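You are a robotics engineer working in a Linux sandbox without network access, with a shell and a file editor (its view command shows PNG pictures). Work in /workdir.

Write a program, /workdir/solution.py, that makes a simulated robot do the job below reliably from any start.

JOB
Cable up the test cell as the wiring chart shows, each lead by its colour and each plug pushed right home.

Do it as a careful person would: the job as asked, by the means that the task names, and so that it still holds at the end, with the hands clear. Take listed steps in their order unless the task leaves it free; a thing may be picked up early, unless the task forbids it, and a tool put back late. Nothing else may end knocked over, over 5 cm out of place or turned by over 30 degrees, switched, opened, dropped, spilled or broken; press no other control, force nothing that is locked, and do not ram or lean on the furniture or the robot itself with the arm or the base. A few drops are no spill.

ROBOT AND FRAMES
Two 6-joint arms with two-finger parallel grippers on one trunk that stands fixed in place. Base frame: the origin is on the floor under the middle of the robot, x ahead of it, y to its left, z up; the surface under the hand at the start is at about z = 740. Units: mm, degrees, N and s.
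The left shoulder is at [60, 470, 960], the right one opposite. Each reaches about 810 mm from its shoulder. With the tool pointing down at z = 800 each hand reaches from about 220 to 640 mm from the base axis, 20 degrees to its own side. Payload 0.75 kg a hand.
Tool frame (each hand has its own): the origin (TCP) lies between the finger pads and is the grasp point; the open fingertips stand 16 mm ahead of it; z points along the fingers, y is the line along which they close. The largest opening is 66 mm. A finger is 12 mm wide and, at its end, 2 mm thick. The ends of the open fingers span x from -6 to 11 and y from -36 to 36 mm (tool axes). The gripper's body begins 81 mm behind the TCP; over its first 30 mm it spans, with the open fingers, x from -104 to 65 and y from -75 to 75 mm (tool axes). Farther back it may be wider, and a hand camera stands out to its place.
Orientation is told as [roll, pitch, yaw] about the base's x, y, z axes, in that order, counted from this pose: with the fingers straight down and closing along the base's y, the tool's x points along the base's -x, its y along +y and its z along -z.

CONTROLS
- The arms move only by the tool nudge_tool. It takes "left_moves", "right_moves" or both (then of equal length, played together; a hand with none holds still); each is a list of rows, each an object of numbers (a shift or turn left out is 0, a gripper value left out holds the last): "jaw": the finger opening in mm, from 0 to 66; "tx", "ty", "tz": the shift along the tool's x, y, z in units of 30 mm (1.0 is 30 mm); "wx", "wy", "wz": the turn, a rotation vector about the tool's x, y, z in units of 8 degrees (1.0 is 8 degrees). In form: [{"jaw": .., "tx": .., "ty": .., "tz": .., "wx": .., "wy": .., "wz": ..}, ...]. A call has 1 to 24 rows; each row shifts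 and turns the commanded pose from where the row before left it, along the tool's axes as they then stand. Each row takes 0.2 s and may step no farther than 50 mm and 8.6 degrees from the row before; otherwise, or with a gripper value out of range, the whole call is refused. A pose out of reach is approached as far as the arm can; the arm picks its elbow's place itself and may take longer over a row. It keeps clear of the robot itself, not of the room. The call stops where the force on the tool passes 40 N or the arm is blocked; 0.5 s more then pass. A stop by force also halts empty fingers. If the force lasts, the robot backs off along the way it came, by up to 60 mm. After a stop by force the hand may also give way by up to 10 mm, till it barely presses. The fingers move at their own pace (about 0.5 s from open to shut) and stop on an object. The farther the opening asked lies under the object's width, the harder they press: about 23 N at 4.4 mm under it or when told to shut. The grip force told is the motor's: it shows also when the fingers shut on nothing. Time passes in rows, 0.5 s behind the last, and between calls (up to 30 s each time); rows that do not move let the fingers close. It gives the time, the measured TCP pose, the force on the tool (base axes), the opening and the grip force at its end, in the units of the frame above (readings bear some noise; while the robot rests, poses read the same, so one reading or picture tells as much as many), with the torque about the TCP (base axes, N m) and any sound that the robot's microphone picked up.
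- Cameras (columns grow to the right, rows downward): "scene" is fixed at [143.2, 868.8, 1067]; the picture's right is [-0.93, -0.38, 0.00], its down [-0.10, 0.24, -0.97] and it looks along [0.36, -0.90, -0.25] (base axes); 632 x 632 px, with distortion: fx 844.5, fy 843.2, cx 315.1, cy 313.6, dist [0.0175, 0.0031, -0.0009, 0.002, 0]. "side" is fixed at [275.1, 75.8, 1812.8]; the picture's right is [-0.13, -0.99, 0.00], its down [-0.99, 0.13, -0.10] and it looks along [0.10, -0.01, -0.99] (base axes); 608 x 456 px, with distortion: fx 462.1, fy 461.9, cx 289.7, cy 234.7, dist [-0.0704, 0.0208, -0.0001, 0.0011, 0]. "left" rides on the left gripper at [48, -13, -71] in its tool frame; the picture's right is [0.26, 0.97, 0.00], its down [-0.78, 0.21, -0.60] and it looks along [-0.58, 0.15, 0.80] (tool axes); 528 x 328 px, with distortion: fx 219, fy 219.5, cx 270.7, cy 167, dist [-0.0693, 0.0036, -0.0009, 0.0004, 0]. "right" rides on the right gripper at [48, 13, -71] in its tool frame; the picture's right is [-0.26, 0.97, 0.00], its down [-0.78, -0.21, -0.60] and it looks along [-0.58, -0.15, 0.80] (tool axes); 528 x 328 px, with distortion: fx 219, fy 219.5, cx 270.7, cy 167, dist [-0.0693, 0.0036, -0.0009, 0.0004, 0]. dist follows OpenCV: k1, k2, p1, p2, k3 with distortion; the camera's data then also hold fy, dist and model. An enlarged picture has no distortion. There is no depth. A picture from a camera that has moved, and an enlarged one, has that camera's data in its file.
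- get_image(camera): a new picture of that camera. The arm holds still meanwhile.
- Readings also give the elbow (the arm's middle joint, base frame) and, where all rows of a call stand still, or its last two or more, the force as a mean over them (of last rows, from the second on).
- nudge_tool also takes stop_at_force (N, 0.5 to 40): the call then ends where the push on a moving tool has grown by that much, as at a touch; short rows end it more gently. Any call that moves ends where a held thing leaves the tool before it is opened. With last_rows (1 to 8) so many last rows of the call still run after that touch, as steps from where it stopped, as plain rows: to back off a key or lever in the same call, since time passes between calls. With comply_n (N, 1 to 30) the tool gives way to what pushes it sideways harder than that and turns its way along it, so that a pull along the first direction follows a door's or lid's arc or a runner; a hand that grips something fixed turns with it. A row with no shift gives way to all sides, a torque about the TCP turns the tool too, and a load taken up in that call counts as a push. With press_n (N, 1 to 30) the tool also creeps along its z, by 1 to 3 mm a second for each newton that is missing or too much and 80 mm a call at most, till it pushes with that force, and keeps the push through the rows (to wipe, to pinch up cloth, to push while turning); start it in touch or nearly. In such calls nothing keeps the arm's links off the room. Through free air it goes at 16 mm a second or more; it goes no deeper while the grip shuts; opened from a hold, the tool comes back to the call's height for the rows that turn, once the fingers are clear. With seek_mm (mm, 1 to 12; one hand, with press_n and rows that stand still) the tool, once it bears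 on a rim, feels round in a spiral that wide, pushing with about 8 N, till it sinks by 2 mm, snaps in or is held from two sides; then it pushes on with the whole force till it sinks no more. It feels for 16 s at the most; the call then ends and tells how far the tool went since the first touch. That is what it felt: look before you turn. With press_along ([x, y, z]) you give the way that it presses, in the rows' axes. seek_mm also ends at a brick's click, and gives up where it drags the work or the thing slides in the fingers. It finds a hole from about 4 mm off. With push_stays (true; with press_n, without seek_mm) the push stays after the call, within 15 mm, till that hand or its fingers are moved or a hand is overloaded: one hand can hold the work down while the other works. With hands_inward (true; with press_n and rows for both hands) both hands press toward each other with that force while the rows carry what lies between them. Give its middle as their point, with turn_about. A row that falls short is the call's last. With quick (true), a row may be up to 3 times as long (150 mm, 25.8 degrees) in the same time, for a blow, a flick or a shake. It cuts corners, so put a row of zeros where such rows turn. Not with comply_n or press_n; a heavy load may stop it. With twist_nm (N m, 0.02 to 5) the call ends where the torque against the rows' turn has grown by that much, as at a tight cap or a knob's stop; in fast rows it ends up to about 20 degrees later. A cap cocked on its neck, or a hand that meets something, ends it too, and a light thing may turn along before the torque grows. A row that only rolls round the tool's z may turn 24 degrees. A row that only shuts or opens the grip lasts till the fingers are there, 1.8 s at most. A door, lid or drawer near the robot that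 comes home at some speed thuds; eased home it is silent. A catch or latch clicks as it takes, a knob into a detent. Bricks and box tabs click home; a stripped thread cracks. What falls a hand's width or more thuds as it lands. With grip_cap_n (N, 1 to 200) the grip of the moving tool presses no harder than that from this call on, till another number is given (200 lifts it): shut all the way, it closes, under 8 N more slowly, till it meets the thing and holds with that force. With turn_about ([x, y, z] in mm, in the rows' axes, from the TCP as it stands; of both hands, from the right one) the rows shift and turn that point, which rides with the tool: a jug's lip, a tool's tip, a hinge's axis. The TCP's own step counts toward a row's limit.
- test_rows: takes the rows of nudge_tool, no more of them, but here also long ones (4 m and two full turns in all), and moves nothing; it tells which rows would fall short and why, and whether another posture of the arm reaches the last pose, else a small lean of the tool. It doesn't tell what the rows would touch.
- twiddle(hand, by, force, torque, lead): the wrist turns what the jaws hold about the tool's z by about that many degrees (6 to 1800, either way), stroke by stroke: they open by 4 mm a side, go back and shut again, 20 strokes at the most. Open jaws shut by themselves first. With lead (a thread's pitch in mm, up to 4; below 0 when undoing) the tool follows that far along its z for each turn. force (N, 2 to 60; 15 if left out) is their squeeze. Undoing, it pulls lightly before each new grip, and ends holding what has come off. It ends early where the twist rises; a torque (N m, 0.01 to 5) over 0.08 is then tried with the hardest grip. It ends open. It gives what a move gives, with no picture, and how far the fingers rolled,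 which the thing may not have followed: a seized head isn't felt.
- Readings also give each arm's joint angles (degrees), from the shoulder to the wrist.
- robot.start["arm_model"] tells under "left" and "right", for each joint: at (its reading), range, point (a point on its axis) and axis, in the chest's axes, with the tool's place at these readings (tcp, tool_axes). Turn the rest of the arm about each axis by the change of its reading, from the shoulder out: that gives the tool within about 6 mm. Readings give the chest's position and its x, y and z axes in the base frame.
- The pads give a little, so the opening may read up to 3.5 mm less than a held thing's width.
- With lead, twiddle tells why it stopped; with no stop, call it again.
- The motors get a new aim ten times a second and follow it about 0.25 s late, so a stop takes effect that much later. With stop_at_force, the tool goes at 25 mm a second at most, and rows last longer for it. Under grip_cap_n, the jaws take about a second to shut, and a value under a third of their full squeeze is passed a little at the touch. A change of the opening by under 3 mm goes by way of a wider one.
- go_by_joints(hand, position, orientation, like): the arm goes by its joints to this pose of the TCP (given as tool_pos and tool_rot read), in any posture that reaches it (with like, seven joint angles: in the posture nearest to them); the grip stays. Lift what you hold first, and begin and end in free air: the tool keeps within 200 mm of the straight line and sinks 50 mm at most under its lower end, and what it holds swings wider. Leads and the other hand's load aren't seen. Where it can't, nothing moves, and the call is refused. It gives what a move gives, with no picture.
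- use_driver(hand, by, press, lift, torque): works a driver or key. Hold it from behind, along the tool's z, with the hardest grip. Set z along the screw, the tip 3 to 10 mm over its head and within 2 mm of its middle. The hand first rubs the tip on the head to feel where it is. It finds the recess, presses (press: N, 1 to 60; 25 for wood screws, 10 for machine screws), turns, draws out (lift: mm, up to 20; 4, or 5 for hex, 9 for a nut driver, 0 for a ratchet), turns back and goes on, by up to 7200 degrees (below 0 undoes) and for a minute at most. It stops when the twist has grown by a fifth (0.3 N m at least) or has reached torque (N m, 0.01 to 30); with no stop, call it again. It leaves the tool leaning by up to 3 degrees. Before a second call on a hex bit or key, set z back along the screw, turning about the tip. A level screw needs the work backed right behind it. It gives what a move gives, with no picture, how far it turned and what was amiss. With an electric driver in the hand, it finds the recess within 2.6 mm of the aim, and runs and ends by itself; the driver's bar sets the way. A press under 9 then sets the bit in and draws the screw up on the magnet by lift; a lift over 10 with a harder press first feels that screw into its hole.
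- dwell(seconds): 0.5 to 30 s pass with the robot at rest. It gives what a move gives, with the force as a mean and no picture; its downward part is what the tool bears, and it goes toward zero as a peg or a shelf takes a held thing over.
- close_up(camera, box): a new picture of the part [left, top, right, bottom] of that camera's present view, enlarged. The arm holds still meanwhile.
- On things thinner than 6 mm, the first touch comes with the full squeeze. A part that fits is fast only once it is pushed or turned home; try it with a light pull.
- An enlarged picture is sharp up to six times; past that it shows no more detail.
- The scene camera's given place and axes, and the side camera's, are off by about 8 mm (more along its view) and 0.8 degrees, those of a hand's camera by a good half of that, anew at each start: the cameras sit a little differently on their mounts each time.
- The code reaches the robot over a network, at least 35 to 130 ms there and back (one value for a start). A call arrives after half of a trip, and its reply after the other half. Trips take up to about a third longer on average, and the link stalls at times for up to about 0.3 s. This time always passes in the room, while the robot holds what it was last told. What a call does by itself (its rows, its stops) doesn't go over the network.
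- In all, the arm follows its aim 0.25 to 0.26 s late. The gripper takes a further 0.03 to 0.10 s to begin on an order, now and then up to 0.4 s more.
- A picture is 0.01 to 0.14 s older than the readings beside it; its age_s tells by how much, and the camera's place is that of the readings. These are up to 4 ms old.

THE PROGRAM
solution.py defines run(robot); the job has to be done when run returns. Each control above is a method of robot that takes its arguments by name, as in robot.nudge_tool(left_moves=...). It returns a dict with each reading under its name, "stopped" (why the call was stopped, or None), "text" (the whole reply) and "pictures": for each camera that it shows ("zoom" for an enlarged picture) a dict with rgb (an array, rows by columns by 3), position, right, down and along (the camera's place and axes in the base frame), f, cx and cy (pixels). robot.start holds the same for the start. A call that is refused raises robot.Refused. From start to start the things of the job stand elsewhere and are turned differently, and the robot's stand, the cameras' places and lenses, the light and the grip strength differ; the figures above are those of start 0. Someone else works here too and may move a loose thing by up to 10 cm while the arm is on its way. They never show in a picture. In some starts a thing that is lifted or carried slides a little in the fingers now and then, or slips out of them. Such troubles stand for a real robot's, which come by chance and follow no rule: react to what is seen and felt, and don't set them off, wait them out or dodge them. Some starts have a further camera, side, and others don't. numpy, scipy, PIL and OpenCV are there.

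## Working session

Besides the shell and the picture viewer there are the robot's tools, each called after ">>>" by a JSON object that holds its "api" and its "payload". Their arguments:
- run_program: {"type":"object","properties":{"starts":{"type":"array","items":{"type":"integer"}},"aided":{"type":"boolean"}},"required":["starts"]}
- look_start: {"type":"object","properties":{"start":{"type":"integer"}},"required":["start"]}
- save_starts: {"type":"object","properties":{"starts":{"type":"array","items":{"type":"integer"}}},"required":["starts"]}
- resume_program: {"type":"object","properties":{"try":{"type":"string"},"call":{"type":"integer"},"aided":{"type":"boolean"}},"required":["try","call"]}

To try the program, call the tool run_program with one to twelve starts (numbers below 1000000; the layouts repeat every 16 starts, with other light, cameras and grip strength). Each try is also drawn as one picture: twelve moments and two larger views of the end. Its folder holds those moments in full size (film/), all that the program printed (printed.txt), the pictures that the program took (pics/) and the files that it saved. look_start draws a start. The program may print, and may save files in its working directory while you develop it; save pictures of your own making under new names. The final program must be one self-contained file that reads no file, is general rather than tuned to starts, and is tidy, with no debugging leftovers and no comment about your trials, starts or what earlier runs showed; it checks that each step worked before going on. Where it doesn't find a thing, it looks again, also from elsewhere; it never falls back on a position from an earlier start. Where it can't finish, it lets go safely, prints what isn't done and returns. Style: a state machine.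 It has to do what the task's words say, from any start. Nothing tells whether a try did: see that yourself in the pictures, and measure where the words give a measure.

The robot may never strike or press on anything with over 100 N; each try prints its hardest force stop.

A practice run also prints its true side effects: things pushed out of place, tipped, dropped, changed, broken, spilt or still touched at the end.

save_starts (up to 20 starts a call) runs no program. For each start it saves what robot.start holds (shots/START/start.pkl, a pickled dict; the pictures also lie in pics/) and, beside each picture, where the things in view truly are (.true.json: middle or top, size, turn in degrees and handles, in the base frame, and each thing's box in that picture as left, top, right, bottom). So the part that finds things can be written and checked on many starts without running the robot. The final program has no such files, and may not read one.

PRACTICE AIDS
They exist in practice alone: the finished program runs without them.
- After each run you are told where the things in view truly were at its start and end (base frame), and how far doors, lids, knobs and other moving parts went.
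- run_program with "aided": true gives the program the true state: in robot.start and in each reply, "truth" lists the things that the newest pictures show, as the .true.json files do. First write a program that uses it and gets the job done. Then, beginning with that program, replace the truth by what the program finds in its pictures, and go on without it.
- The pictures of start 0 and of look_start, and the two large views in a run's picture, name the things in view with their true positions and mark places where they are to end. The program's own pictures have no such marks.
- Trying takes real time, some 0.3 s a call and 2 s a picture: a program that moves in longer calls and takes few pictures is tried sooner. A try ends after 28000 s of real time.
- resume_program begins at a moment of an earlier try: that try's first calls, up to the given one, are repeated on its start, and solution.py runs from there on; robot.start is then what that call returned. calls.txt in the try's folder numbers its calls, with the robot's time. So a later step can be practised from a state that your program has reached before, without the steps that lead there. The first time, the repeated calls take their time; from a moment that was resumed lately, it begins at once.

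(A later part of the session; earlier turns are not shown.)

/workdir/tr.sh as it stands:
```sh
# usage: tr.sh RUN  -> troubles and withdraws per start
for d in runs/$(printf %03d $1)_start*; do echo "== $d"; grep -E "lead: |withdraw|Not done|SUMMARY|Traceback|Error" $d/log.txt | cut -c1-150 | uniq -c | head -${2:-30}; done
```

```bash
cd /workdir; cat p_plug.py
```

```text
# ---------------------------------------------------------------------------------------------
# Plugs and fingers: a few convex parts whose outline is fitted to a picture
# ---------------------------------------------------------------------------------------------


def tint(picture, colour):
    """How strongly each pixel shows that colour."""
    if colour == "black":
        return -40 * np.log(picture.rgb.max(2).astype(np.float32) + 10)
    mix = {"red": (1, -1, 0), "green": (-1, 1, 0), "yellow": (0.3, 0.7, -1), "white": (0.3, 0.4, 0.3)}[colour]
    return picture.rgb.astype(np.float32) @ np.array(mix, np.float32)


def colour_share(rgb, shown, colour):
    """How much each pixel of a view of the table is of a lead's colour, 0 to 1."""
    grey = rgb.mean(2)
    lit = shown & (grey > 0.6 * np.percentile(grey[shown], 75))
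    r, g, b = np.moveaxis(rgb / np.median(rgb[lit], 0), 2, 0)
    if colour == "white":
        table = cv2.medianBlur(np.where(lit, np.clip(100 * g, 0, 255), 100).astype(np.uint8), 51) / 100
        share = (np.minimum(np.minimum(r, g), b) / table - 1.06) / 0.14
    else:
        excess, full = {"red": (r - 1.3 * g, 0.25), "green": (g - np.maximum(r, b), 0.17),
                        "yellow": (np.minimum(r, g) - b, 0.2)}[colour]
        share = (excess / (r + g + b + 0.15) / full - 0.15) / 0.85
    return (np.clip(share, 0, 1) * shown).astype(np.float32)


class Solid:
    """A convex part, given by its corners."""

    def __init__(self, corners):
        self.corners = np.array(corners, float)
        self.planes = np.unique(ConvexHull(self.corners).equations.round(5), axis=0)

    def meets(self, eye, points, reach=1.0, margin=0.0):
        """Which rays from the eye meet the part before they are reach times as long as the way to the points."""
        room = margin - (self.planes[:, :3] @ eye + self.planes[:, 3])
        rate = (points - eye) @ self.planes[:, :3].T
        cross = room / np.where(np.abs(rate) < 1e-9, 1e-9, rate)
        enter = np.where(rate < 0, cross, 0).max(1)
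        leave = np.where(rate >= 0, cross, reach).min(1)
        return enter < np.minimum(leave, reach)

    def outline(self, eye, spacing):
        """Points along the part's silhouette as seen from the eye, and the silhouette's direction there."""
        sight = self.corners.mean(0) - eye
        across = np.linalg.svd(sight[None])[2][1:]
        rays = self.corners - eye
        flat = rays @ across.T / (rays @ sight)[:, None] * (sight @ sight)
        order = cv2.convexHull(flat.astype(np.float32), returnPoints=False)[:, 0]
        order = np.r_[order, order[0]]
        run = np.r_[0, np.cumsum(np.linalg.norm(np.diff(flat[order], axis=0), axis=1))]
        marks = np.arange(spacing / 2, run[-1], spacing)
        side = np.searchsorted(run, marks) - 1
        ways = np.diff(self.corners[order], axis=0)[side]
        points = self.corners[order][side] + ways * ((marks - run[side]) / np.diff(run)[side])[:, None]
        return points, ways / np.linalg.norm(ways, axis=1, keepdims=True)


class OtherLeads:
    """The leads of other colours in a picture, as things that hide a plug near the pose T."""

    def __init__(self, picture, colour, T):
        self.picture = picture
        sharpness = picture.f / np.linalg.norm(T[:3, 3] - picture.eye)
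        rgb = cv2.resize(picture.rgb, None, fx=1.5 / sharpness, fy=1.5 / sharpness, interpolation=cv2.INTER_AREA)
        # What is yellow round a red plug is the stop station behind it.
        others = {"red", "green", "yellow", "white"} - {colour, "yellow" if colour == "red" else None}
        shares = [colour_share(rgb.astype(np.float32) + 4, np.ones(rgb.shape[:2], bool), other) for other in others]
        cover = cv2.morphologyEx(np.max(shares, 0), cv2.MORPH_OPEN, np.ones((3, 3)))
        self.cover = cv2.resize(cv2.dilate(cover, cv2.getStructuringElement(cv2.MORPH_ELLIPSE, (5, 5))), picture.size)

    def meets(self, eye, points, margin=0.0):
        return self.picture.sample(self.cover, self.picture.project(points)[None])[0] > 0.45


def prism(section, back, front, bevel=0.0):
    """A prism along x over the corners (y, z) of a section, its edges rounded off."""
    section = np.array(section, float)
    if not bevel:
        return Solid([(x, *p) for x in (back, front) for p in section])
    core = section * (1 - bevel / np.abs(section).max(0))
    ball = [(np.sin(a), np.cos(a) * np.cos(b), np.cos(a) * np.sin(b))
            for a in np.radians([-90, -45, 0, 45, 90]) for b in np.radians(np.arange(0, 360, 30))]
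    points = np.array([(x, *p) for x in (back + bevel, front - bevel) for p in core])
    points = np.unique((points[:, None] + bevel * np.array(ball)).reshape(-1, 3).round(6), axis=0)
    return Solid(points[ConvexHull(points).vertices])


def oblong(width, height):
    return [(y * width / 2, z * height / 2) for y in (-1, 1) for z in (-1, 1)]


def polygon(radius, sides):
    angles = 2 * np.pi * np.arange(sides) / sides
    return radius * np.c_[np.sin(angles), np.cos(angles)]


class Shape:
    """A thing of one colour. Its kinds tell their outline: points, directions, inner points, which are coloured."""

    colour = None

    def outline(self, eye):
        raise NotImplementedError

    def edges(self, picture, T, slack, hiders=()):
        """The picture's edges within slack mm of the outline at T: model points, pixels, normals and noise."""
        eye = carry(inverse(T), picture.eye)
        outline = self.outline(eye)
        shown = picture.shows(carry(T, outline[0]), hiders)
        points, ways, inner, coloured = (column[shown] for column in outline)
        pixels = picture.project(carry(T, points))
        if not shown.any():
            return points, pixels, pixels, np.zeros(0), 0
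        sharpness = picture.f / np.linalg.norm(eye)
        along = picture.project(carry(T, points + 0.1 * ways)) - pixels
        along /= np.maximum(np.linalg.norm(along, axis=1, keepdims=True), 1e-9)
        normals = along[:, ::-1] * (1, -1)
        normals *= np.sign(((pixels - picture.project(carry(T, inner))) * normals).sum(1))[:, None]
        step = max(0.5, slack * sharpness / 24)
        count = int(np.ceil(max(slack * sharpness, 2.0) / step))
        offsets = np.arange(-count - 2, count + 3) * step
        grid = pixels[:, None] + offsets[:, None] * normals[:, None]
        blur = max(0.7, step)
        slopes = []
        for image in (tint(picture, self.colour), picture.grey):
            image = cv2.GaussianBlur(image, (0, 0), blur)
            profile = sum(picture.sample(image, grid + k * along[:, None]) for k in (-blur, 0, blur)) / 3
            slopes.append((profile[:, :-2] - profile[:, 2:]) / (2 * step) * blur)
        slope = np.where(coloured[:, None], slopes[0], np.abs(slopes[1]))
        middle = slope[:, 1:-1]
        peaks = np.where((middle >= slope[:, :-2]) & (middle > slope[:, 2:]), middle, 0)
        best = (peaks * (1 - 0.5 * (offsets[2:-2] / offsets[-2]) ** 2)).argmax(1)
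        rows = np.arange(len(best))
        strength = peaks[rows, best]
        shift = offsets[2 + best] + step * peak_offset(*(slope[rows, best + k] for k in range(3)))
        good = strength > 1.5
        noise = np.hypot(0.07 * sharpness, 0.3 + 3 / np.maximum(strength, 1)) * np.where(coloured, 1, 2)
        return points[good], (pixels + shift[:, None] * normals)[good], normals[good], noise[good], len(points)

    def refine(self, picture, guess, spread, slacks=(4, 3, 2, 1, 0.6), hiders=(), prior=None):
        """The pose whose outline fits the picture, and the share of the outline that lies on an edge."""
        T = guess
        for slack in slacks:
            points, pixels, normals, noise, count = self.edges(picture, T, slack, hiders)
            if len(points) < 12:
                return guess, 0.0

            def errors(P):
                return ((picture.project(carry(P, points)) - pixels) * normals).sum(1) / noise

            T = fit_pose(errors, T, guess if prior is None else prior, spread, 4)[0]
        return T, (np.abs(errors(T)) < 2.5).sum() / count


class Fingers(Shape):
    """The two fingers at an opening, in the tool's frame."""

    colour = "black"

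    def __init__(self, gap):
        self.parts = [Solid([(x, side * (gap / 2 + y), 16 - back) for back in (0, 60)
                             for x in (8.5 + 0.198 * back, -1.43 - 0.364 * back)
                             for y in (0.103 * back, 1.72 + 0.448 * back)]) for side in (-1, 1)]

    def outline(self, eye):
        points, ways = (np.concatenate(column) for column in zip(*(part.outline(eye, 1.0) for part in self.parts)))
        inner = np.array([part.corners.mean(0) for part in self.parts])[(points[:, 1] > 0).astype(int)]
        ends = points[:, 2] > -12
        return points[ends], ways[ends], inner[ends], ends[ends]

    def at(self, T):
        return [Solid(carry(T, part.corners)) for part in self.parts]


class Plug(Shape):
    """A plug. Its frame: x toward the nose, z up as it lies, origin on the shoulder behind the nose."""

    LENGTH = 28  # of the body, from the shoulder back
    GRIP = -18  # where the fingers take it

    def __init__(self, colour, width, height, nose, collar=0):
        self.colour, self.width, self.height = colour, width, height
        self.nose_length, self.collar = nose[0], collar
        self.round = len(nose) == 2
        section = polygon(1, 6) * (width / np.sqrt(3), height / 2) if self.round else oblong(width, height)
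        end = -self.LENGTH - 10
        self.coloured = [prism(section, -self.LENGTH, -collar, 0.65 if self.round else 1.85),
                         Solid([(x, *p) for x, r in ((-self.LENGTH, 4.45), (end, 2.95)) for p in polygon(r, 20)])]
        self.bare = [prism(polygon(nose[1] / 2, 20) if self.round else oblong(*nose[1:]), 0, nose[0])]
        if collar:
            self.bare.append(prism(section, -collar, 0))
        self.cord = prism(polygon(3.55, 8), end - 25, end + 0.5)

    def outline(self, eye):
        found = []
        for part in self.coloured + self.bare:
            points, ways = part.outline(eye, 0.7)
            shown = np.ones(len(points), bool)
            for other in self.coloured + self.bare + [self.cord]:
                if other is part:
                    continue
                if part in self.coloured and other in self.bare:
                    shown &= ~other.meets(eye, points, 0.999, -0.3)
                else:
                    shown &= ~other.meets(eye, points, 3.0, 0.3 if part in self.coloured or other in self.bare else 0.6)
            found.append((points[shown], ways[shown], np.tile(part.corners.mean(0), (shown.sum(), 1)),
                          np.full(shown.sum(), part in self.coloured)))
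        return [np.concatenate(column) for column in zip(*found)]

    def corners(self):
        return box_corners([-self.LENGTH - 10, self.nose_length], [-self.width / 2, self.width / 2],
                           [-self.height / 2, self.height / 2])

    def at(self, T):
        return [Solid(carry(T, part.corners)) for part in self.coloured + self.bare + [self.cord]]

    def spine(self, T, back=30):
        """Points along the plug at T, from its nose to so far behind its shoulder."""
        return carry(T, box_corners(range(10, -back - 1, -10), [0], [0]))

    def best_fit(self, picture, guesses, spread, hiders, prior=lambda guess: guess):
        """The best of the fits from several guesses, at any roll if the plug is round, and its share of the outline."""
        best = (None, 0.0)
        for guess in guesses:
            for roll in (0, 20, -20) if self.round else (0,):
                start = rolled(guess, roll)
                for slacks in ((1.5, 1, 0.6), (5, 3, 2, 1, 0.6)):
                    fit = self.refine(picture, start, spread, slacks, hiders, prior(start))
                    if fit[1] > best[1] + 0.02:
                        best = fit
                    if best[1] > 0.93:
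                        return best
        return best

    def _pattern(self, heading):
        """A filter that answers to the plug as seen from above, at one pixel per mm about its grip."""
        cells = box_corners(range(-38, 39), range(-38, 39), [0])
        x, y = carry(pose((self.GRIP, 0, 0), (0, 0, -heading)), cells)[:, :2].T
        y, half, front = np.abs(y), self.width / 2, -self.collar
        body = (x < front - 1) & (x > 1 - self.LENGTH) & (y < half - 1)
        cord = (x < -self.LENGTH) & (x > -self.LENGTH - 18) & (y < 2.5)
        flanks = (x < front) & (x > -self.LENGTH) & (y > half + 3) & (y < half + 6)
        flanks |= (x < -self.LENGTH - 5) & (x > -self.LENGTH - 14) & (y > 6) & (y < 10)
        ahead = (x > front + 4) & (x < front + 20) & (y < half)
        pattern = body / body.sum() + 0.3 * cord / cord.sum() - 0.6 * flanks / flanks.sum() - 0.4 * ahead / ahead.sum()
        return pattern.reshape(77, 77).astype(np.float32)

    def sightings(self, picture, frame, xs, ys, hiders):
        """Likely poses of such plugs on the table, over these ranges of x and y in a level frame: (pose, score)."""
        xs, ys = np.arange(*xs), np.arange(*ys)
        level = TABLE + self.height / 2 - frame[2, 3]
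        points = carry(frame, np.stack(np.meshgrid(xs, ys, [level], indexing="ij"), -1).reshape(-1, 3))
        shown = picture.shows(points, hiders).reshape(len(xs), len(ys))
        if shown.mean() < 0.02:
            return []
        rgb = picture.sample(picture.rgb, picture.project(points).reshape(len(xs), len(ys), 2))
        share = colour_share(rgb.astype(np.float32) + 4, shown, self.colour)
        headings = np.arange(-180, 180, 10)
        answers = np.array([cv2.filter2D(share, -1, self._pattern(h), borderType=cv2.BORDER_CONSTANT) for h in headings])
        best = answers.max(0)
        found = []
        while best.max() > 0.75 and len(found) < 5:
            i, j = np.unravel_index(best.argmax(), best.shape)
            grip = frame @ pose((xs[i], ys[j], level), (0, 0, headings[answers[:, i, j].argmax()]))
            found.append((grip @ pose((-self.GRIP, 0, 0)), float(best[i, j])))
            best[np.hypot(xs[:, None] - xs[i], ys - ys[j]) < 20] = 0
        return found
```

```bash
cd /workdir; cat p_hand.py; cat dbg.py; cat dev.py
```

```text
# ---------------------------------------------------------------------------------------------
# A hand: moving it in spite of the joints' friction, and looking through its camera
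# ---------------------------------------------------------------------------------------------

FINGERS_DOWN = np.diag([-1.0, 1.0, -1.0, 1.0])
STILL = {"tx": 0.0}


def tool_pose(place, tilt, heading):
    """The tool's pose with the fingers tilted forward from straight down by that many degrees."""
    return pose(place, (0, 0, heading)) @ pose(turn=(0, -tilt, 0)) @ FINGERS_DOWN


def gap_between(start, end):
    """The shift and the turn from one pose to another, along the base axes."""
    return np.r_[end[:3, 3] - start[:3, 3], turn_of(end @ inverse(start))]


def moved(T, gap):
    result = pose(turn=gap[3:]) @ T
    result[:3, 3] = T[:3, 3] + gap[:3]
    return result


def shifted(T, shift):
    return pose(shift) @ T


class Arm:
    """The kinematics of an arm. Joint angles are in degrees, without the joint that doesn't turn."""

    # Within these angles the arm is neither stretched nor near a stop, and its wrist is well bent.
    EASY = np.array([(-150, 150), (-80, 57), (52, 160), (-70, 70), (24, 110), (-150, 150)]).T
    STIFFNESS = np.array([3.0, 4.6, 5.5, 1.2, 2.0, 1.2])  # N m per degree

    def __init__(self, model, chest):
        self.turning = np.any(model["axis"], axis=1)
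        self.points, self.axes, self.rest, self.range = (np.array(model[key], float)[self.turning]
                                                         for key in ("point", "axis", "at", "range"))
        self.chest = chest
        self.end = pose(model["tcp"], Rotation.from_matrix(np.transpose(model["tool_axes"])).as_rotvec(degrees=True))

    def at(self, joints, tip=(0, 0, 0)):
        """The tool's pose, and how a point of it moves and turns with each joint."""
        T, points, axes = self.chest, [], []
        for point, axis, angle in zip(self.points, self.axes, joints - self.rest):
            points.append(carry(T, point))
            axes.append(T[:3, :3] @ axis)
            T = T @ pose(point, axis * angle) @ pose(-point)
        T = T @ self.end
        return T, np.c_[np.radians(np.cross(axes, carry(T, tip) - points)), axes].T

    def posture(self, goal, joints):
        """The angles near the given ones that bring the tool to the goal, or as near as they can."""
        for _ in range(30):
            T, J = self.at(joints)
            turns = np.linalg.solve(J.T @ J + 0.002 * np.eye(6), J.T @ gap_between(T, goal))
            joints = np.clip(joints + turns / max(1, np.abs(turns).max() / 15), *self.range.T)
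            if np.abs(turns).max() < 0.005:
                break
        return joints

    def strain(self, goal):
        """By how many degrees the posture for a goal lies outside the easy range; large if there is none."""
        joints = self.posture(goal, self.rest)
        short = np.linalg.norm(gap_between(self.at(joints)[0], goal))
        return np.linalg.norm((joints - np.clip(joints, *self.EASY)) * (1, 1, 0.5, 0.3, 0.6, 1)) + short


class Lag:
    """How far each joint stays behind its command: sag + play * the way it last turned. A Kalman filter."""

    def __init__(self, arm):
        self.arm = arm
        self.state = np.array([(0, 0.12), (-1.15, 0.8), (-0.35, 0.42), (0, 0.22), (0, 0.2), (0, 0.2)])
        self.variance = np.tile(np.diag([0.2, 0.15]) ** 2, (6, 1, 1))

    def terms(self, joints, ways):
        terms = np.c_[np.ones(6), ways]
        terms[1] *= abs(self.arm.at(joints)[1][2, 1]) / np.radians(550)  # the shoulder's load grows with the reach
        return terms

    def expected(self, joints, ways):
        return (self.terms(joints, ways) * self.state).sum(1)

    def learn(self, joints, ways, lags, turned):
        """Take in the lags after a move that turned the joints by so many degrees at most."""
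        self.variance += np.diag([0.02 + 0.002 * turned, 0.01 + 0.001 * turned]) ** 2
        terms, most = self.terms(joints, ways), 0.5 + 0.03 * turned
        surprises = np.clip(lags - self.expected(joints, ways), -most, most)
        for joint in np.nonzero(ways)[0]:
            spread = self.variance[joint] @ terms[joint]
            gain = spread / (terms[joint] @ spread + ((0.05 if joint < 3 else 0.1) + 0.006 * turned) ** 2)
            self.state[joint] += gain * surprises[joint]
            self.variance[joint] -= np.outer(gain, spread)
        self.state[:, 1] = np.clip(self.state[:, 1], 0.03, 1.2)


class Hand:
    """One arm with its gripper and camera.

    read, joints: as the motors tell them. aim: the pose last commanded. tool: where the tool is taken to be.
    """

    def __init__(self, robot, side):
        self.robot, self.side = robot, side
        self.out = 1 if side == "left" else -1
        chest = pose(robot.start["chest position"])
        chest[:3, :3] = np.transpose(robot.start["chest axes"])
        self.arm = Arm(robot.start["arm_model"][side], chest)
        self.lag = Lag(self.arm)
        self.ways = np.zeros(6)  # the way each joint last turned
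        self.zeros = np.zeros(6)  # from the read angles to the true ones
        self.skew = np.eye(4)  # how the gripper truly sits on the wrist
        self.snaps = 0  # how many were heard
        self.take(robot.start)
        self.lose_aim()
        self.camera = Picture(robot.start["pictures"][side])
        self.picture = None  # the last one taken
        self.told_mount = self.mount = inverse(self.read) @ self.camera.pose
        self.fronts = {}  # where this hand has seen each device's front

    def take(self, reply):
        self.reply = reply
        turn = Rotation.from_euler("xyz", reply[f"{self.side}_tool_rot"], degrees=True).as_rotvec(degrees=True)
        self.read = pose(reply[f"{self.side}_tool_pos"], turn) @ FINGERS_DOWN
        self.joints = self.arm.posture(self.read, np.array(reply[f"{self.side}_joint angles"])[self.arm.turning])
        self.force = np.array(reply[f"{self.side}_contact_force"], float)
        self.gap = reply[f"{self.side}_finger_gap"]
        self.snaps += sum(line.startswith("heard") and ("snap" in line or "click" in line)
                          for line in reply["text"].splitlines())

    @property
    def tool(self):
        return self.arm.at(self.joints + self.zeros)[0] @ self.skew

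    @property
    def hiders(self):
        return Fingers(self.gap).at(self.tool)

    def posture(self, target, near):
        """What the joints read when the tool is truly at the target."""
        return self.arm.posture(target @ inverse(self.skew), near + self.zeros) - self.zeros

    def rates(self, joints, tip):
        """How a point of the tool truly moves and turns with each joint."""
        return self.arm.at(joints + self.zeros, carry(self.skew, tip))[1]

    def aim_for(self, joints, ways):
        """The command that brings the joints to these angles when they come those ways."""
        return self.arm.at(joints + self.lag.expected(joints, ways))[0]

    def lose_aim(self):
        """The robot has changed its command by itself: guess it till it can be set anew."""
        self.aim = self.aim_for(self.joints, self.ways)
        self.aim_known = False

    def set_aim(self, aim, joints):
        """Command a pose outright, by way of the joints. False if that was refused or stopped."""
        like = np.zeros(len(self.arm.turning))
        like[self.arm.turning] = joints
        turn = Rotation.from_matrix((aim @ FINGERS_DOWN)[:3, :3]).as_euler("xyz", degrees=True)
        try:
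            self.take(self.robot.go_by_joints(hand=self.side, position=aim[:3, 3].tolist(), orientation=turn.tolist(),
                                              like=like.tolist()))
        except self.robot.Refused:
            return False
        self.aim, self.aim_known = aim, True
        if self.reply["stopped"]:
            self.lose_aim()
        return self.aim_known

    def swing(self, target):
        """Go to a pose through free air by the joints, whatever the posture is now."""
        joints = self.posture(target, self.arm.rest)
        self.ways = np.sign(joints - self.joints)
        return self.set_aim(self.aim_for(joints, self.ways), joints)

    def send(self, rows, **options):
        """Play rows. False if they were stopped or fell short."""
        self.take(self.robot.nudge_tool(**{f"{self.side}_moves": rows}, **options))
        if self.reply["stopped"] or "out of reach" in self.reply["text"]:
            self.lose_aim()
            return False
        return True

    def follow(self, legs, jaw=None):
        """Lead the aim straight through some (pose, most mm a row), easing in and out."""
        path = [self.aim]
        for end, pace in legs:
            start = path[-1]
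            gap = gap_between(start, end)
            count = int(np.ceil(1.57 * max(np.linalg.norm(gap[:3]) / pace, np.linalg.norm(gap[3:]) / min(7, pace / 3))))
            path += [moved(start, gap * np.sin(np.pi / 2 * (k + 1) / count) ** 2) for k in range(count)]
        steps = [twist_of(inverse(a) @ b) / (30, 30, 30, 8, 8, 8) for a, b in zip(path, path[1:])]
        rows = [dict(zip(("tx", "ty", "tz", "wx", "wy", "wz"), step.tolist())) for step in steps] + [STILL]
        if jaw is not None:
            rows[0] = dict(rows[0], jaw=jaw)
        self.aim = path[-1]
        return all(self.send(rows[first:first + 24]) for first in range(0, len(rows), 24))

    def turn_joints(self, joints, ways, pace, jaw=None):
        """Take up the slack, then move to a posture, leading each joint by as much as its friction holds it back."""
        before, resting = self.joints, self.arm.posture(self.aim, self.joints) - self.joints
        taut, end = (self.arm.at(q + np.where(ways != 0, self.lag.expected(q, ways), resting))[0] for q in (before, joints))
        arrived = self.follow([(taut, 25), (end, pace)], jaw)
        went = self.joints - before
        driven = ways * ((went * ways > 0.06) | ((joints - before) * ways > 0.4))
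        self.ways = np.where(ways != 0, ways, self.ways)
        if self.aim_known:
            self.lag.learn(self.joints, driven, self.arm.posture(self.aim, self.joints) - self.joints, np.abs(went[:3]).max())
        else:
            self.set_aim(self.aim, self.joints)
        return arrived

    def step(self, target, pace=30, jaw=None):
        """One straight move to the target. False if it was stopped."""
        joints = self.posture(target, self.joints)
        gap = gap_between(self.tool, target)
        shortly_before = self.posture(moved(target, -gap * min(1, 25 / max(np.linalg.norm(gap[:3]), 1))), joints)
        ways = np.sign(joints - shortly_before) * (np.abs(joints - self.joints) > 0.04)
        return self.turn_joints(joints, ways, pace, jaw)

    def advance(self, target, tip, way):
        """A short move along a way that brings a point of the tool onto its mark and turns no joint back."""
        J = self.rates(self.joints, tip)
        rates = np.linalg.lstsq(J, np.r_[way, 0, 0, 0], rcond=1e-3)[0]
        ways = np.where((np.abs(rates) * np.linalg.norm(J[:3], axis=0) > 0.1) | (self.ways == 0), np.sign(rates), self.ways)
        weights = np.diag([5.0, 5, 5, 1.5, 1.5, 1.5])
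        weights[:3, :3] -= 3.5 * np.outer(way, way)
        turns = nnls(weights @ J * ways, weights @ gap_between(self.tool @ pose(tip), target @ pose(tip)))[0]
        return self.turn_joints(self.joints + ways * turns, ways, 4)

    def go(self, target, within=10.0, pace=30, jaw=None, steps=3):
        """Move till the tool is within so many mm of the target. False if it was stopped or stays far off."""
        for _ in range(steps):
            if not self.step(target, pace, jaw):
                return False
            miss = gap_between(self.tool, target)
            if np.linalg.norm(miss[:3]) < within and np.linalg.norm(miss[3:]) < within + 0.5:
                return True
            pace, jaw = min(pace, 4 + np.linalg.norm(miss[:3]) / 3), None
        return np.linalg.norm(miss[:3]) < within + 5

    def bear(self, target, tip, force, ways):
        """Aim at the target with each joint wound up so that, held there, the tip pushes with just that force."""
        joints = self.posture(target, self.joints)
        wound = np.degrees(self.rates(joints, tip)[:3]).T @ force / 1000 / self.arm.STIFFNESS
        return self.follow([(self.aim_for(joints + wound, ways), 6)])

    def set_jaw(self, jaw):
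        self.send([{"jaw": jaw}, STILL, STILL])

    def look(self, points=None, margin=8.0):
        """An enlarged picture round the points with a margin in mm, or the whole view, taken at rest."""
        for _ in range(3):
            self.camera.pose = self.tool @ self.mount
            box = np.r_[0, 0, self.camera.size]
            if points is not None:
                pixels = self.camera.project(points)
                room = margin * self.camera.f / np.linalg.norm(np.mean(points, 0) - self.camera.eye)
                low = np.clip(pixels.min(0) - room, 0, self.camera.size - 40)
                box = np.r_[low, np.clip(pixels.max(0) + room, low + 40, self.camera.size)]
            picture = Picture(self.robot.close_up(camera=self.side, box=[int(edge) for edge in box])["pictures"]["zoom"])
            if np.linalg.norm(picture.eye - (self.read @ self.told_mount)[:3, 3]) < 1.5:
                break
            self.send([STILL] * 3)
        picture.pose = self.camera.pose
        self.picture = picture
        return picture

    def find_fingertips(self):
        """Learn how the camera truly sits on the gripper from where it sees the fingertips."""
        picture = self.look(carry(self.tool, box_corners([-8, 10], [-self.gap / 2, self.gap / 2], [0, 16])), 14)
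        seen, share = Fingers(self.gap).refine(picture, self.tool, (6, 6, 6, 0.2, 0.2, 0.2), (12, 10, 7, 5, 3, 2, 1, 0.6))
        if share > 0.8:
            self.mount = inverse(seen) @ picture.pose
        return share > 0.8

    def calibrate(self, sightings):
        """Fit the arm's errors to sightings of upright fronts, (name, joints, pose from the tool); gives their poses."""
        latest = {name: self.arm.at(joints + self.zeros)[0] @ self.skew @ seen for name, joints, seen in sightings}

        def unpack(x):
            places = {name: pose((*p[:2], SOCKET_LEVEL), (0, 0, p[2])) for name, p in zip(latest, x[12:].reshape(-1, 3))}
            return x[:6], pose(x[6:9], x[9:12]), places

        def errors(x):
            zeros, skew, places = unpack(x)
            misses = [twist_of(inverse(places[name]) @ self.arm.at(joints + zeros)[0] @ skew @ seen)
                      / (1, 0.6, 0.6, 0.4, 1, 0.6) for name, joints, seen in sightings]
            return np.concatenate([x[:12] / (1, 1, 1, 3, 3, 3, 3, 3, 3, 1, 1, 1), *misses])

        start = np.concatenate([self.zeros, twist_of(self.skew), *((*T[:2, 3], heading_of(T)) for T in latest.values())])
        self.zeros, self.skew, places = unpack(least_squares(errors, start, loss="soft_l1").x)
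        return places


# ---- development wrapper ----
import pickle as _pk, time as _time, io as _io, base64 as _b64, zlib as _zl, copy as _cp, traceback as _tb
np.set_printoptions(linewidth=200,suppress=True,precision=2)
_LOG=[]; _N=[0]; _STEPS=[]; _SNAPS={}; _J=[None]; _S=['']; _PICS={}
import builtins as _bi
_TXT=open('log.txt','w')
def print(*a):
    t=' '.join(map(str,a)); _TXT.write(t+'\n'); _TXT.flush()
    if any(w in t for w in('lead: ','Not done','SUMMARY','Traceback','refused')): _bi.print(f'[{_N[0]}]',t)
def _note(tag,**k): _LOG.append((tag,_N[0],k))
def _wrap(cls,name,after):
    f=getattr(cls,name)
    def g(self,*a,**k):
        r=f(self,*a,**k); after(self,r,*a,**k); return r
    g.__name__=name; setattr(cls,name,g)
def _extra(r): return [l for l in r['text'].split('\n') if not l.startswith(('left_','right_','chest','time','left joints','right joints','stops so far'))]
def _nose():
    j=_J[0]
    try: return carry(inverse(j.mouth)@j.hand.tool,j.tip) if j.held is not None and j.socket else None
    except Exception: return None
def _sent(H,r,rows,**k):
    e=_extra(H.reply)
    if 'press_n' in k: _note('press',k=k,nose=_nose(),text=e,colour=_J[0].lead.colour,socket=_J[0].socket,F=H.force)
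    if e or 'press_n' in k: print(f"   [{_N[0]}]",{a:b for a,b in k.items() if a!='press_along'},'F',H.force,'gap',H.gap,e,('nose',_nose()) if 'press_n' in k else '')
_wrap(Hand,'send',_sent)
def _aimed(H,r,*a):
    e=_extra(H.reply)
    if e or not r: print(f"   [{_N[0]}] set_aim",r,e)
_wrap(Hand,'set_aim',_aimed)
def _stepped(kind):
    def f(H,r,target,*a,**k):
        _STEPS.append(dict(side=H.side,n=_N[0],target=target,tool=H.tool,read=H.read,aim=H.aim,joints=H.joints,F=H.force,lag=H.lag.state.copy(),ways=H.ways.copy(),state=_S[0],kind=kind,nose=_nose()))
        m=gap_between(target,H.tool)
        if _S[0] in('align','sight'): print(f"   [{_N[0]}] {kind} nose",_nose(),'turn',m[3:],'F',H.force,H.gap)
        elif _S[0] in('grasp','withdraw','carry','release','put_down') or np.linalg.norm(m[:3])>10: print(f"   [{_N[0]}] {kind} to",target[:3,3].round(),'miss',m,'F',H.force,H.gap)
    return f
_wrap(Hand,'step',_stepped('step')); _wrap(Hand,'advance',_stepped('adv'))
def _bore(H,r,target,tip,force,ways):
    job=_J[0]; M=np.array(H.reply[H.side+'_wrist_torque']); S=job.mouth; lag=H.arm.posture(H.aim,H.joints)-H.joints
    print(f"   [{_N[0]}] bear {np.linalg.norm(force):.0f} nose",_nose(),turn_of(inverse(S)@H.tool@job.held).round(1),'F',(H.force@S[:3,:3]).round(1),'M',M)
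    _note('bear',force=np.linalg.norm(force),F=H.force,M=M,lag=lag,exp=H.lag.expected(H.joints,ways),joints=H.joints,J=H.arm.at(H.joints)[1],nose=_nose(),S=S,side=H.side,socket=job.socket,colour=job.lead.colour,snaps=H.snaps,relax=not np.any(ways),pushes=job.pushes,ways=H.ways.copy())
_wrap(Hand,'bear',_bore)
_wrap(Hand,'find_fingertips',lambda H,r:print('   tips',r,H.mount[:3,3]))
_wrap(Hand,'calibrate',lambda H,r,s:print('     skew',twist_of(H.skew),H.zeros))
_wrap(Hand,'set_jaw',lambda H,r,j:print(f'   [{_N[0]}] jaw',j,H.gap,'F',H.force))
_wrap(Job,'best_grip',lambda J,r,*a:print('   grip',r))
def _pic(p): return dict(n=p.n,pose=p.pose.copy())
def _front(F,r,pic,guess,spread,slacks=(),hiders=(),about=0):
    name=[n for n,f in FRONTS.items() if f is F][0]; A=pose((0,about,0)); H=_J[0].hand
    print(f'   [{pic.n}] front',name,twist_of(inverse(guess@A)@r[0]@A),len(r[1]),'/',len(F.marks))
    _note('front',pic=_pic(pic),name=name,guess=guess,T=r[0],marks=r[1],tool=H.tool,gap=H.gap,about=about,held=_J[0].held,colour=_J[0].lead.colour,state=_S[0],spread=spread,slacks=slacks)
_wrap(Front,'refine',_front)
_wrap(Front,'search',lambda F,r,pic,*a:print(f'   [{pic.n}] search',round(r[1],2),twist_of(r[0])))
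def _plug(P,r,pic,guesses,spread,*a,**k):
    if r[0] is None: print(f'   [{pic.n}] plug none'); return
    guess=r[0]
    H=_J[0].hand; g=_J[0].grip or Grip(22,0,0,4.5); nom=inverse(grasp_on(P,np.eye(4),g._replace(swivel=0,lean=0)))@pose((P.GRIP,0,0))
    print(f'   [{pic.n}] plug',round(r[1],2),twist_of(r[0]),'in hand',twist_of(inverse(H.tool@nom)@r[0]@pose((P.GRIP,0,0))),('SEAT',twist_of(inverse(_J[0].mouth)@r[0])) if _S[0]=='check' else '')
    _note('plug',pic=_pic(pic),colour=P.colour,guess=guess,T=r[0],share=r[1],tool=H.tool,gap=H.gap,state=_S[0],spread=spread,mouth=_J[0].mouth)
_wrap(Plug,'best_fit',_plug)
_wrap(Plug,'sightings',lambda P,r,pic,fr,*a:(print(f'   [{pic.n}] sightings',[((inverse(_J[0].row)@T)[:2,3].round().tolist(),round(heading_of(inverse(_J[0].row)@T)),round(q,2)) for T,q in r]),_note('sight',pic=_pic(pic),colour=P.colour,frame=fr,span=a[:2],found=r)))
def _looked(H,r,*a,**k): r.n=_N[0]; _PICS[r.n]=(cv2.imencode('.jpg',r.rgb,[cv2.IMWRITE_JPEG_QUALITY,97,cv2.IMWRITE_JPEG_SAMPLING_FACTOR,cv2.IMWRITE_JPEG_SAMPLING_FACTOR_444])[1],r.K,r.pose.copy(),_S[0])
_wrap(Hand,'look',_looked)
class _Robot:
    def __init__(s,r): s._r=r
    def __getattr__(s,n):
        v=getattr(s._r,n)
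        if n in('start','Refused'): return v
        def g(**k):
            _N[0]+=1; return v(**k)
        return g
def _named():
    d={n:c for n,c in globals().items() if isinstance(c,type) and n in('Job','Hand','Arm','Lag','Picture','Grip','Lead')}
    d.update({'plug'+n:p for n,p in PLUGS.items()}); return d
def _freeze(job):
    names={id(v):k for k,v in _named().items()}
    class P(_pk.Pickler):
        def persistent_id(s,o):
            if isinstance(o,_Robot): return 'robot'
            if isinstance(o,np.ndarray) and o.size>5000: return 'none'
            return names.get(id(o))
    b=_io.BytesIO(); P(b,2).dump(job); return _zl.compress(b.getvalue())
def _thaw(blob,robot):
    names=dict(_named(),robot=robot,none=None)
    class U(_pk.Unpickler):
        def persistent_load(s,k): return names[k]
    return U(_io.BytesIO(_zl.decompress(blob))).load()
_RESUME=None; _PROBE=None; _UNTIL=None
def run(robot):
    t=_time.time(); robot=_Robot(robot)
    if _RESUME:
        _N[0],name,blob=_RESUME; job=_thaw(_b64.b64decode(blob),robot); state=getattr(job,name)
    else:
        job=Job(robot); state=job.choose
    _J[0]=job
    try:
        if _PROBE: state=_PROBE(job)
        while state:
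            _S[0]=state.__name__
            _SNAPS[_N[0]]=(_S[0],_freeze(job))
            if _UNTIL and _UNTIL(job,_S[0]): break
            print(f'[{_N[0]}] {_S[0]}',job.lead.colour if job.lead else '',job.socket if _S[0] in('approach','push','check') else '',f"t={job.hand.reply['time'] if job.hand else 0}")
            state=state()
    except Exception: print(_tb.format_exc())
    finally:
        _pk.dump(dict(log=_LOG,pics=_PICS,steps=_STEPS,snaps=_SNAPS,fronts={s:h.fronts for s,h in job.hands.items()}),open('log.pkl','wb'))
        print('SUMMARY home',len(job.home),'picks',sum(job.tries.values()),'pushes',sum(1 for t,n,k in _LOG if t=='bear' and k['relax']),'calls',_N[0],'real',round(_time.time()-t),'cpu',round(_time.process_time()))
import json,pickle,glob,sys
for f in ('p_geom.py','p_face.py','p_plug.py','p_cell.py','p_hand.py','p_job.py'): exec(open('/workdir/'+f).read())
from mont import grid,save
np.set_printoptions(linewidth=200,suppress=True,precision=2)
def lp(f):
    p=json.load(open(f[:-4]+'.json')); p['rgb']=cv2.imread(f)[...,::-1].copy(); return Picture(p)
def rp(run,n): return lp(glob.glob(f'/workdir/runs/{run:03d}_*/pics/{n:03d}_*.png')[0])
def draw(p,P,T,hiders=(),k=2,crop=None,im=None,col=None):
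    if im is None: im=cv2.resize(p.rgb,None,fx=k,fy=k,interpolation=cv2.INTER_CUBIC)
    pts,_,_,c=P.outline(carry(inverse(T),p.eye)); W=carry(T,pts)
    sh=np.ones(len(W),bool)
    for h in hiders: sh&=~h.meets(p.eye,W,margin=.6)
    uv=(p.project(W)+.5)*k-.5
    for u,cc in zip(uv[sh],c[sh]): cv2.circle(im,tuple((u*16).astype(int)),14,col or ((0,255,255) if cc else (255,0,255)),-1,cv2.LINE_AA,4)
    if crop:
        c=((uv.min(0)+uv.max(0))/2).astype(int); im=cv2.getRectSubPix(im,crop,tuple(map(float,c)))
    return im
def up(im): return np.ascontiguousarray(im[::-1,::-1])
def rlog(run,start=None):
    return pickle.load(open(glob.glob(f'/workdir/runs/{run:03d}_start{"*" if start is None else start}/log.pkl')[0],'rb'))
def lpic(L,n,P=None):
    j,K,T,_=L['pics'][n]; rgb=cv2.imdecode(j,1)
    p=Picture(dict(rgb=rgb,f=K[0,0],fy=K[1,1],cx=K[0,2],cy=K[1,2],position=T[:3,3],right=T[:3,0],down=T[:3,1],along=T[:3,2]))
    if P is not None: p.pose=P
    p.n=n; return p
def label(im,t):
    im=np.ascontiguousarray(im); cv2.putText(im,str(t),(3,16),0,.55,(255,0,255),2); return im
def fitsize(im,w,h):
    k=min(w/im.shape[1],h/im.shape[0]); return cv2.resize(im,None,fx=k,fy=k,interpolation=cv2.INTER_AREA if k<1 else cv2.INTER_CUBIC)
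def show(L,ns,nc=3,w=528,h=400,out='v/m.png'):
    ims=[]
    for n in ns:
        p=lpic(L,n); im=cv2.resize(p.rgb,None,fx=2,fy=2,interpolation=cv2.INTER_CUBIC); t=f'{n} {L["pics"][n][3]}'
        es=[k for tag,m,k in L['log'] if tag=='plug' and k['pic']['n']==n]
        if es:
            k=max(es,key=lambda k:k['share']); p.pose=k['pic']['pose']; im=draw(p,PLUGS[k['colour']],k['T'],Fingers(k['gap']).at(k['tool']),im=im); t+=f' {k["share"]:.2f}'
        for k in [k for tag,m,k in L['log'] if tag=='front' and k['pic']['n']==n]:
            p.pose=k['pic']['pose']; F=FRONTS[k['name']]
            uv=(p.project(carry(k['T'],np.c_[np.zeros(len(F.marks)),F.marks[:,:2]]))+.5)*2-.5
            for i,u in enumerate(uv): cv2.circle(im,tuple(int(v) for v in np.clip(u,-1e4,1e4)),4,(0,255,0) if i in k['marks'] else (255,0,0),-1)
        ims.append(label(fitsize(up(im),w,h),t))
    save(out,grid(ims,nc))
```

```bash
cd /workdir; sh tr.sh 25 40; ls runs/025_start18 runs/025_start18/film
```

```text
== runs/025_start11
      1 [196] withdraw yellow  t=273.9
      1 SUMMARY home 8 picks 8 pushes 9 calls 397 real 791 cpu 35
== runs/025_start13
      1 SUMMARY home 8 picks 8 pushes 8 calls 371 real 776 cpu 32
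== runs/025_start16
      1 SUMMARY home 8 picks 8 pushes 8 calls 382 real 795 cpu 35
== runs/025_start18
      1 [84] withdraw yellow  t=110.2
      1 [102] withdraw yellow  t=131.1
      1 [119] withdraw yellow  t=151.8
      1 [136] withdraw yellow  t=172.0
      2 green lead: the plug is not where it was seen
      1 green lead: the fingers shut to 3 mm, not on the plug alone
      1 green lead: the plug slipped out
      1 green lead: the fingers shut to 16 mm, not on the plug alone
      1 white lead: the plug is not right home
      1 SUMMARY home 8 picks 15 pushes 13 calls 581 real 1276 cpu 55
== runs/025_start20
      1 white lead: the plug sits askew in the fingers
      1 white lead: the plug is not where it was seen
      1 SUMMARY home 8 picks 10 pushes 8 calls 423 real 978 cpu 37
== runs/025_start21
      1 green lead: the plug is not where it was seen
      1 SUMMARY home 8 picks 9 pushes 8 calls 390 real 776 cpu 40
== runs/025_start23
      1 white lead: the plug is not where it was seen
      1 SUMMARY home 8 picks 9 pushes 8 calls 379 real 858 cpu 38
== runs/025_start9
      1 white lead: the plug slipped out
      1 SUMMARY home 8 picks 9 pushes 8 calls 387 real 802 cpu 32
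runs/025_start18:
calls.txt
film
film.png
log.pkl
log.txt
pics
printed.txt
solution.py

runs/025_start18/film:
00_0s.png
01_38s.png
02_73s.png
03_108s.png
04_152s.png
05_213s.png
06_263s.png
07_369s.png
08_514s.png
09_635s.png
10_743s.png
11_830s.png
```

```bash
cd /workdir; grep -nE "^\[[0-9]+\]" runs/025_start18/log.txt | cut -d: -f2- | cut -c1-70 | tr '\n' ';' | cut -c1-7000
```

```text
[0] choose   t=0.0;[1] survey green  t=0.0;[24] find green  t=30.9;[27] choose green  t=35.8;[27] find red  t=35.8;[29] choose red  t=37.7;[30] survey white  t=1.5;[54] find white  t=68.0;[57] choose white  t=73.0;[57] find yellow  t=73.0;[59] choose yellow  t=75.1;[59] approach yellow ('network switch', '2') t=75.1;[61] grasp yellow  t=78.2;[67] carry yellow  t=87.4;[69] sight yellow  t=93.3;[72] align yellow  t=95.7;[79] push yellow ('network switch', '2') t=104.6;[84] withdraw yellow  t=110.2;[85] sight yellow  t=112.4;[88] align yellow  t=114.8;[95] push yellow ('network switch', '2') t=123.5;[102] withdraw yellow  t=131.1;[103] sight yellow  t=133.5;[106] align yellow  t=135.9;[113] push yellow ('network switch', '2') t=144.8;[119] withdraw yellow  t=151.8;[120] sight yellow  t=154.2;[123] align yellow  t=156.6;[130] push yellow ('network switch', '2') t=165.5;[136] withdraw yellow  t=172.0;[137] sight yellow  t=174.4;[140] align yellow  t=176.8;[147] push yellow ('network switch', '2') t=185.3;[159] release yellow  t=198.8;[161] choose yellow  t=203.3;[161] find yellow  t=203.3;[163] choose yellow  t=206.9;[163] approach white ('cell camera', 'USB') t=206.9;[165] grasp white  t=210.0;[171] carry white  t=218.9;[173] sight white  t=224.5;[176] align white  t=226.9;[183] push white ('cell camera', 'USB') t=235.9;[196] release white  t=251.9;[198] choose white  t=255.9;[198] find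 white  t=255.9;[200] choose white  t=259.3;[200] approach white ('controller', 'USB') t=259.3;[202] grasp white  t=262.9;[208] carry white  t=272.1;[210] sight white  t=277.6;[213] align white  t=280.0;[220] push white ('controller', 'USB') t=288.7;[232] release white  t=304.4;[234] choose white  t=308.4;[234] approach yellow ('controller', 'LAN') t=308.4;[236] grasp yellow  t=310.9;[242] carry yellow  t=319.7;[244] sight yellow  t=326.4;[247] align yellow  t=328.9;[254] push yellow ('controller', 'LAN') t=338.0;[268] release yellow  t=356.6;[270] choose yellow  t=360.6;[272] approach green ('controller', 'ENABLE') t=39.5;[274] choose green  t=369.0;[274] find green  t=369.0;[294] choose green  t=411.0;[294] approach red ('controller', 'STOP') t=411.0;[296] grasp red  t=415.8;[302] carry red  t=425.0;[304] sight red  t=432.9;[307] align red  t=435.3;[314] push red ('controller', 'STOP') t=444.4;[325] release red  t=457.9;[327] choose red  t=461.9;[327] find red  t=461.9;[329] choose red  t=466.1;[329] approach green ('enabling switch', 'ENABLE') t=466.1;[331] choose green  t=470.2;[331] find green  t=470.2;[335] choose green  t=475.9;[335] approach red ('stop station', 'STOP') t=475.9;[337] grasp red  t=480.2;[343] carry red  t=490.5;[345] sight red  t=497.0;[348] align red  t=499.0;[355] push red ('stop station', 'STOP') t=507.9;[367] release red  t=521.5;[369] choose red  t=525.5;[369] approach green ('enabling switch', 'ENABLE') t=525.5;[371] grasp green  t=529.7;[378] let_go green  t=539.9;[379] choose green  t=541.3;[379] find green  t=541.3;[385] choose green  t=550.5;[385] approach green ('enabling switch', 'ENABLE') t=550.5;[387] grasp green  t=553.4;[393] carry green  t=562.2;[395] sight green  t=568.4;[398] align green  t=570.9;[405] push green ('enabling switch',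 'ENABLE') t=580.4;[417] release green  t=594.1;[419] choose green  t=598.1;[419] find green  t=598.1;[423] choose green  t=604.2;[423] approach green ('controller', 'ENABLE') t=604.2;[425] grasp green  t=607.8;[435] carry green  t=627.9;[437] let_go green  t=634.8;[438] choose green  t=636.2;[438] find green  t=636.2;[440] choose green  t=638.6;[440] approach green ('controller', 'ENABLE') t=638.6;[442] grasp green  t=642.6;[455] let_go green  t=668.5;[456] choose green  t=669.9;[456] find green  t=669.9;[459] choose green  t=674.9;[459] approach green ('controller', 'ENABLE') t=674.9;[461] grasp green  t=678.2;[469] carry green  t=690.8;[471] sight green  t=696.3;[474] align green  t=698.5;[481] push green ('controller', 'ENABLE') t=707.6;[493] release green  t=722.5;[495] choose green  t=726.6;[495] inspect green  t=726.6;[495] check red ('controller', 'STOP') t=726.6;[498] inspect red  t=728.2;[498] check green ('controller', 'ENABLE') t=728.2;[501] inspect green  t=730.5;[501] check green ('enabling switch', 'ENABLE') t=730.5;[504] inspect green  t=733.2;[504] check red ('stop station', 'STOP') t=733.2;[507] inspect red  t=735.8;[509] check yellow ('network switch', '2') t=364.8;[512] inspect yellow  t=743.1;[512] check white ('cell camera', 'USB') t=743.1;[515] inspect white  t=746.3;[515] check white ('controller', 'USB') t=746.3;[518] choose white  t=748.8;[518] find white  t=748.8;[520] choose white  t=752.2;[520] approach white ('controller', 'USB') t=752.2;[527] grasp white  t=762.1;[543] carry white  t=778.6;[546] sight white  t=787.9;[549] align white  t=789.7;[556] push white ('controller', 'USB') t=799.1;[570] release white  t=816.9;[572] choose white  t=821.0;[572] inspect white  t=821.0;[572] check white ('controller', 'USB') t=821.0;[575] inspect white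  t=822.5;[575] check yellow ('controller', 'LAN') t=822.5;[578] inspect yellow  t=824.5;[578] finish yellow  t=824.5;[581] report yellow  t=830.0;
```

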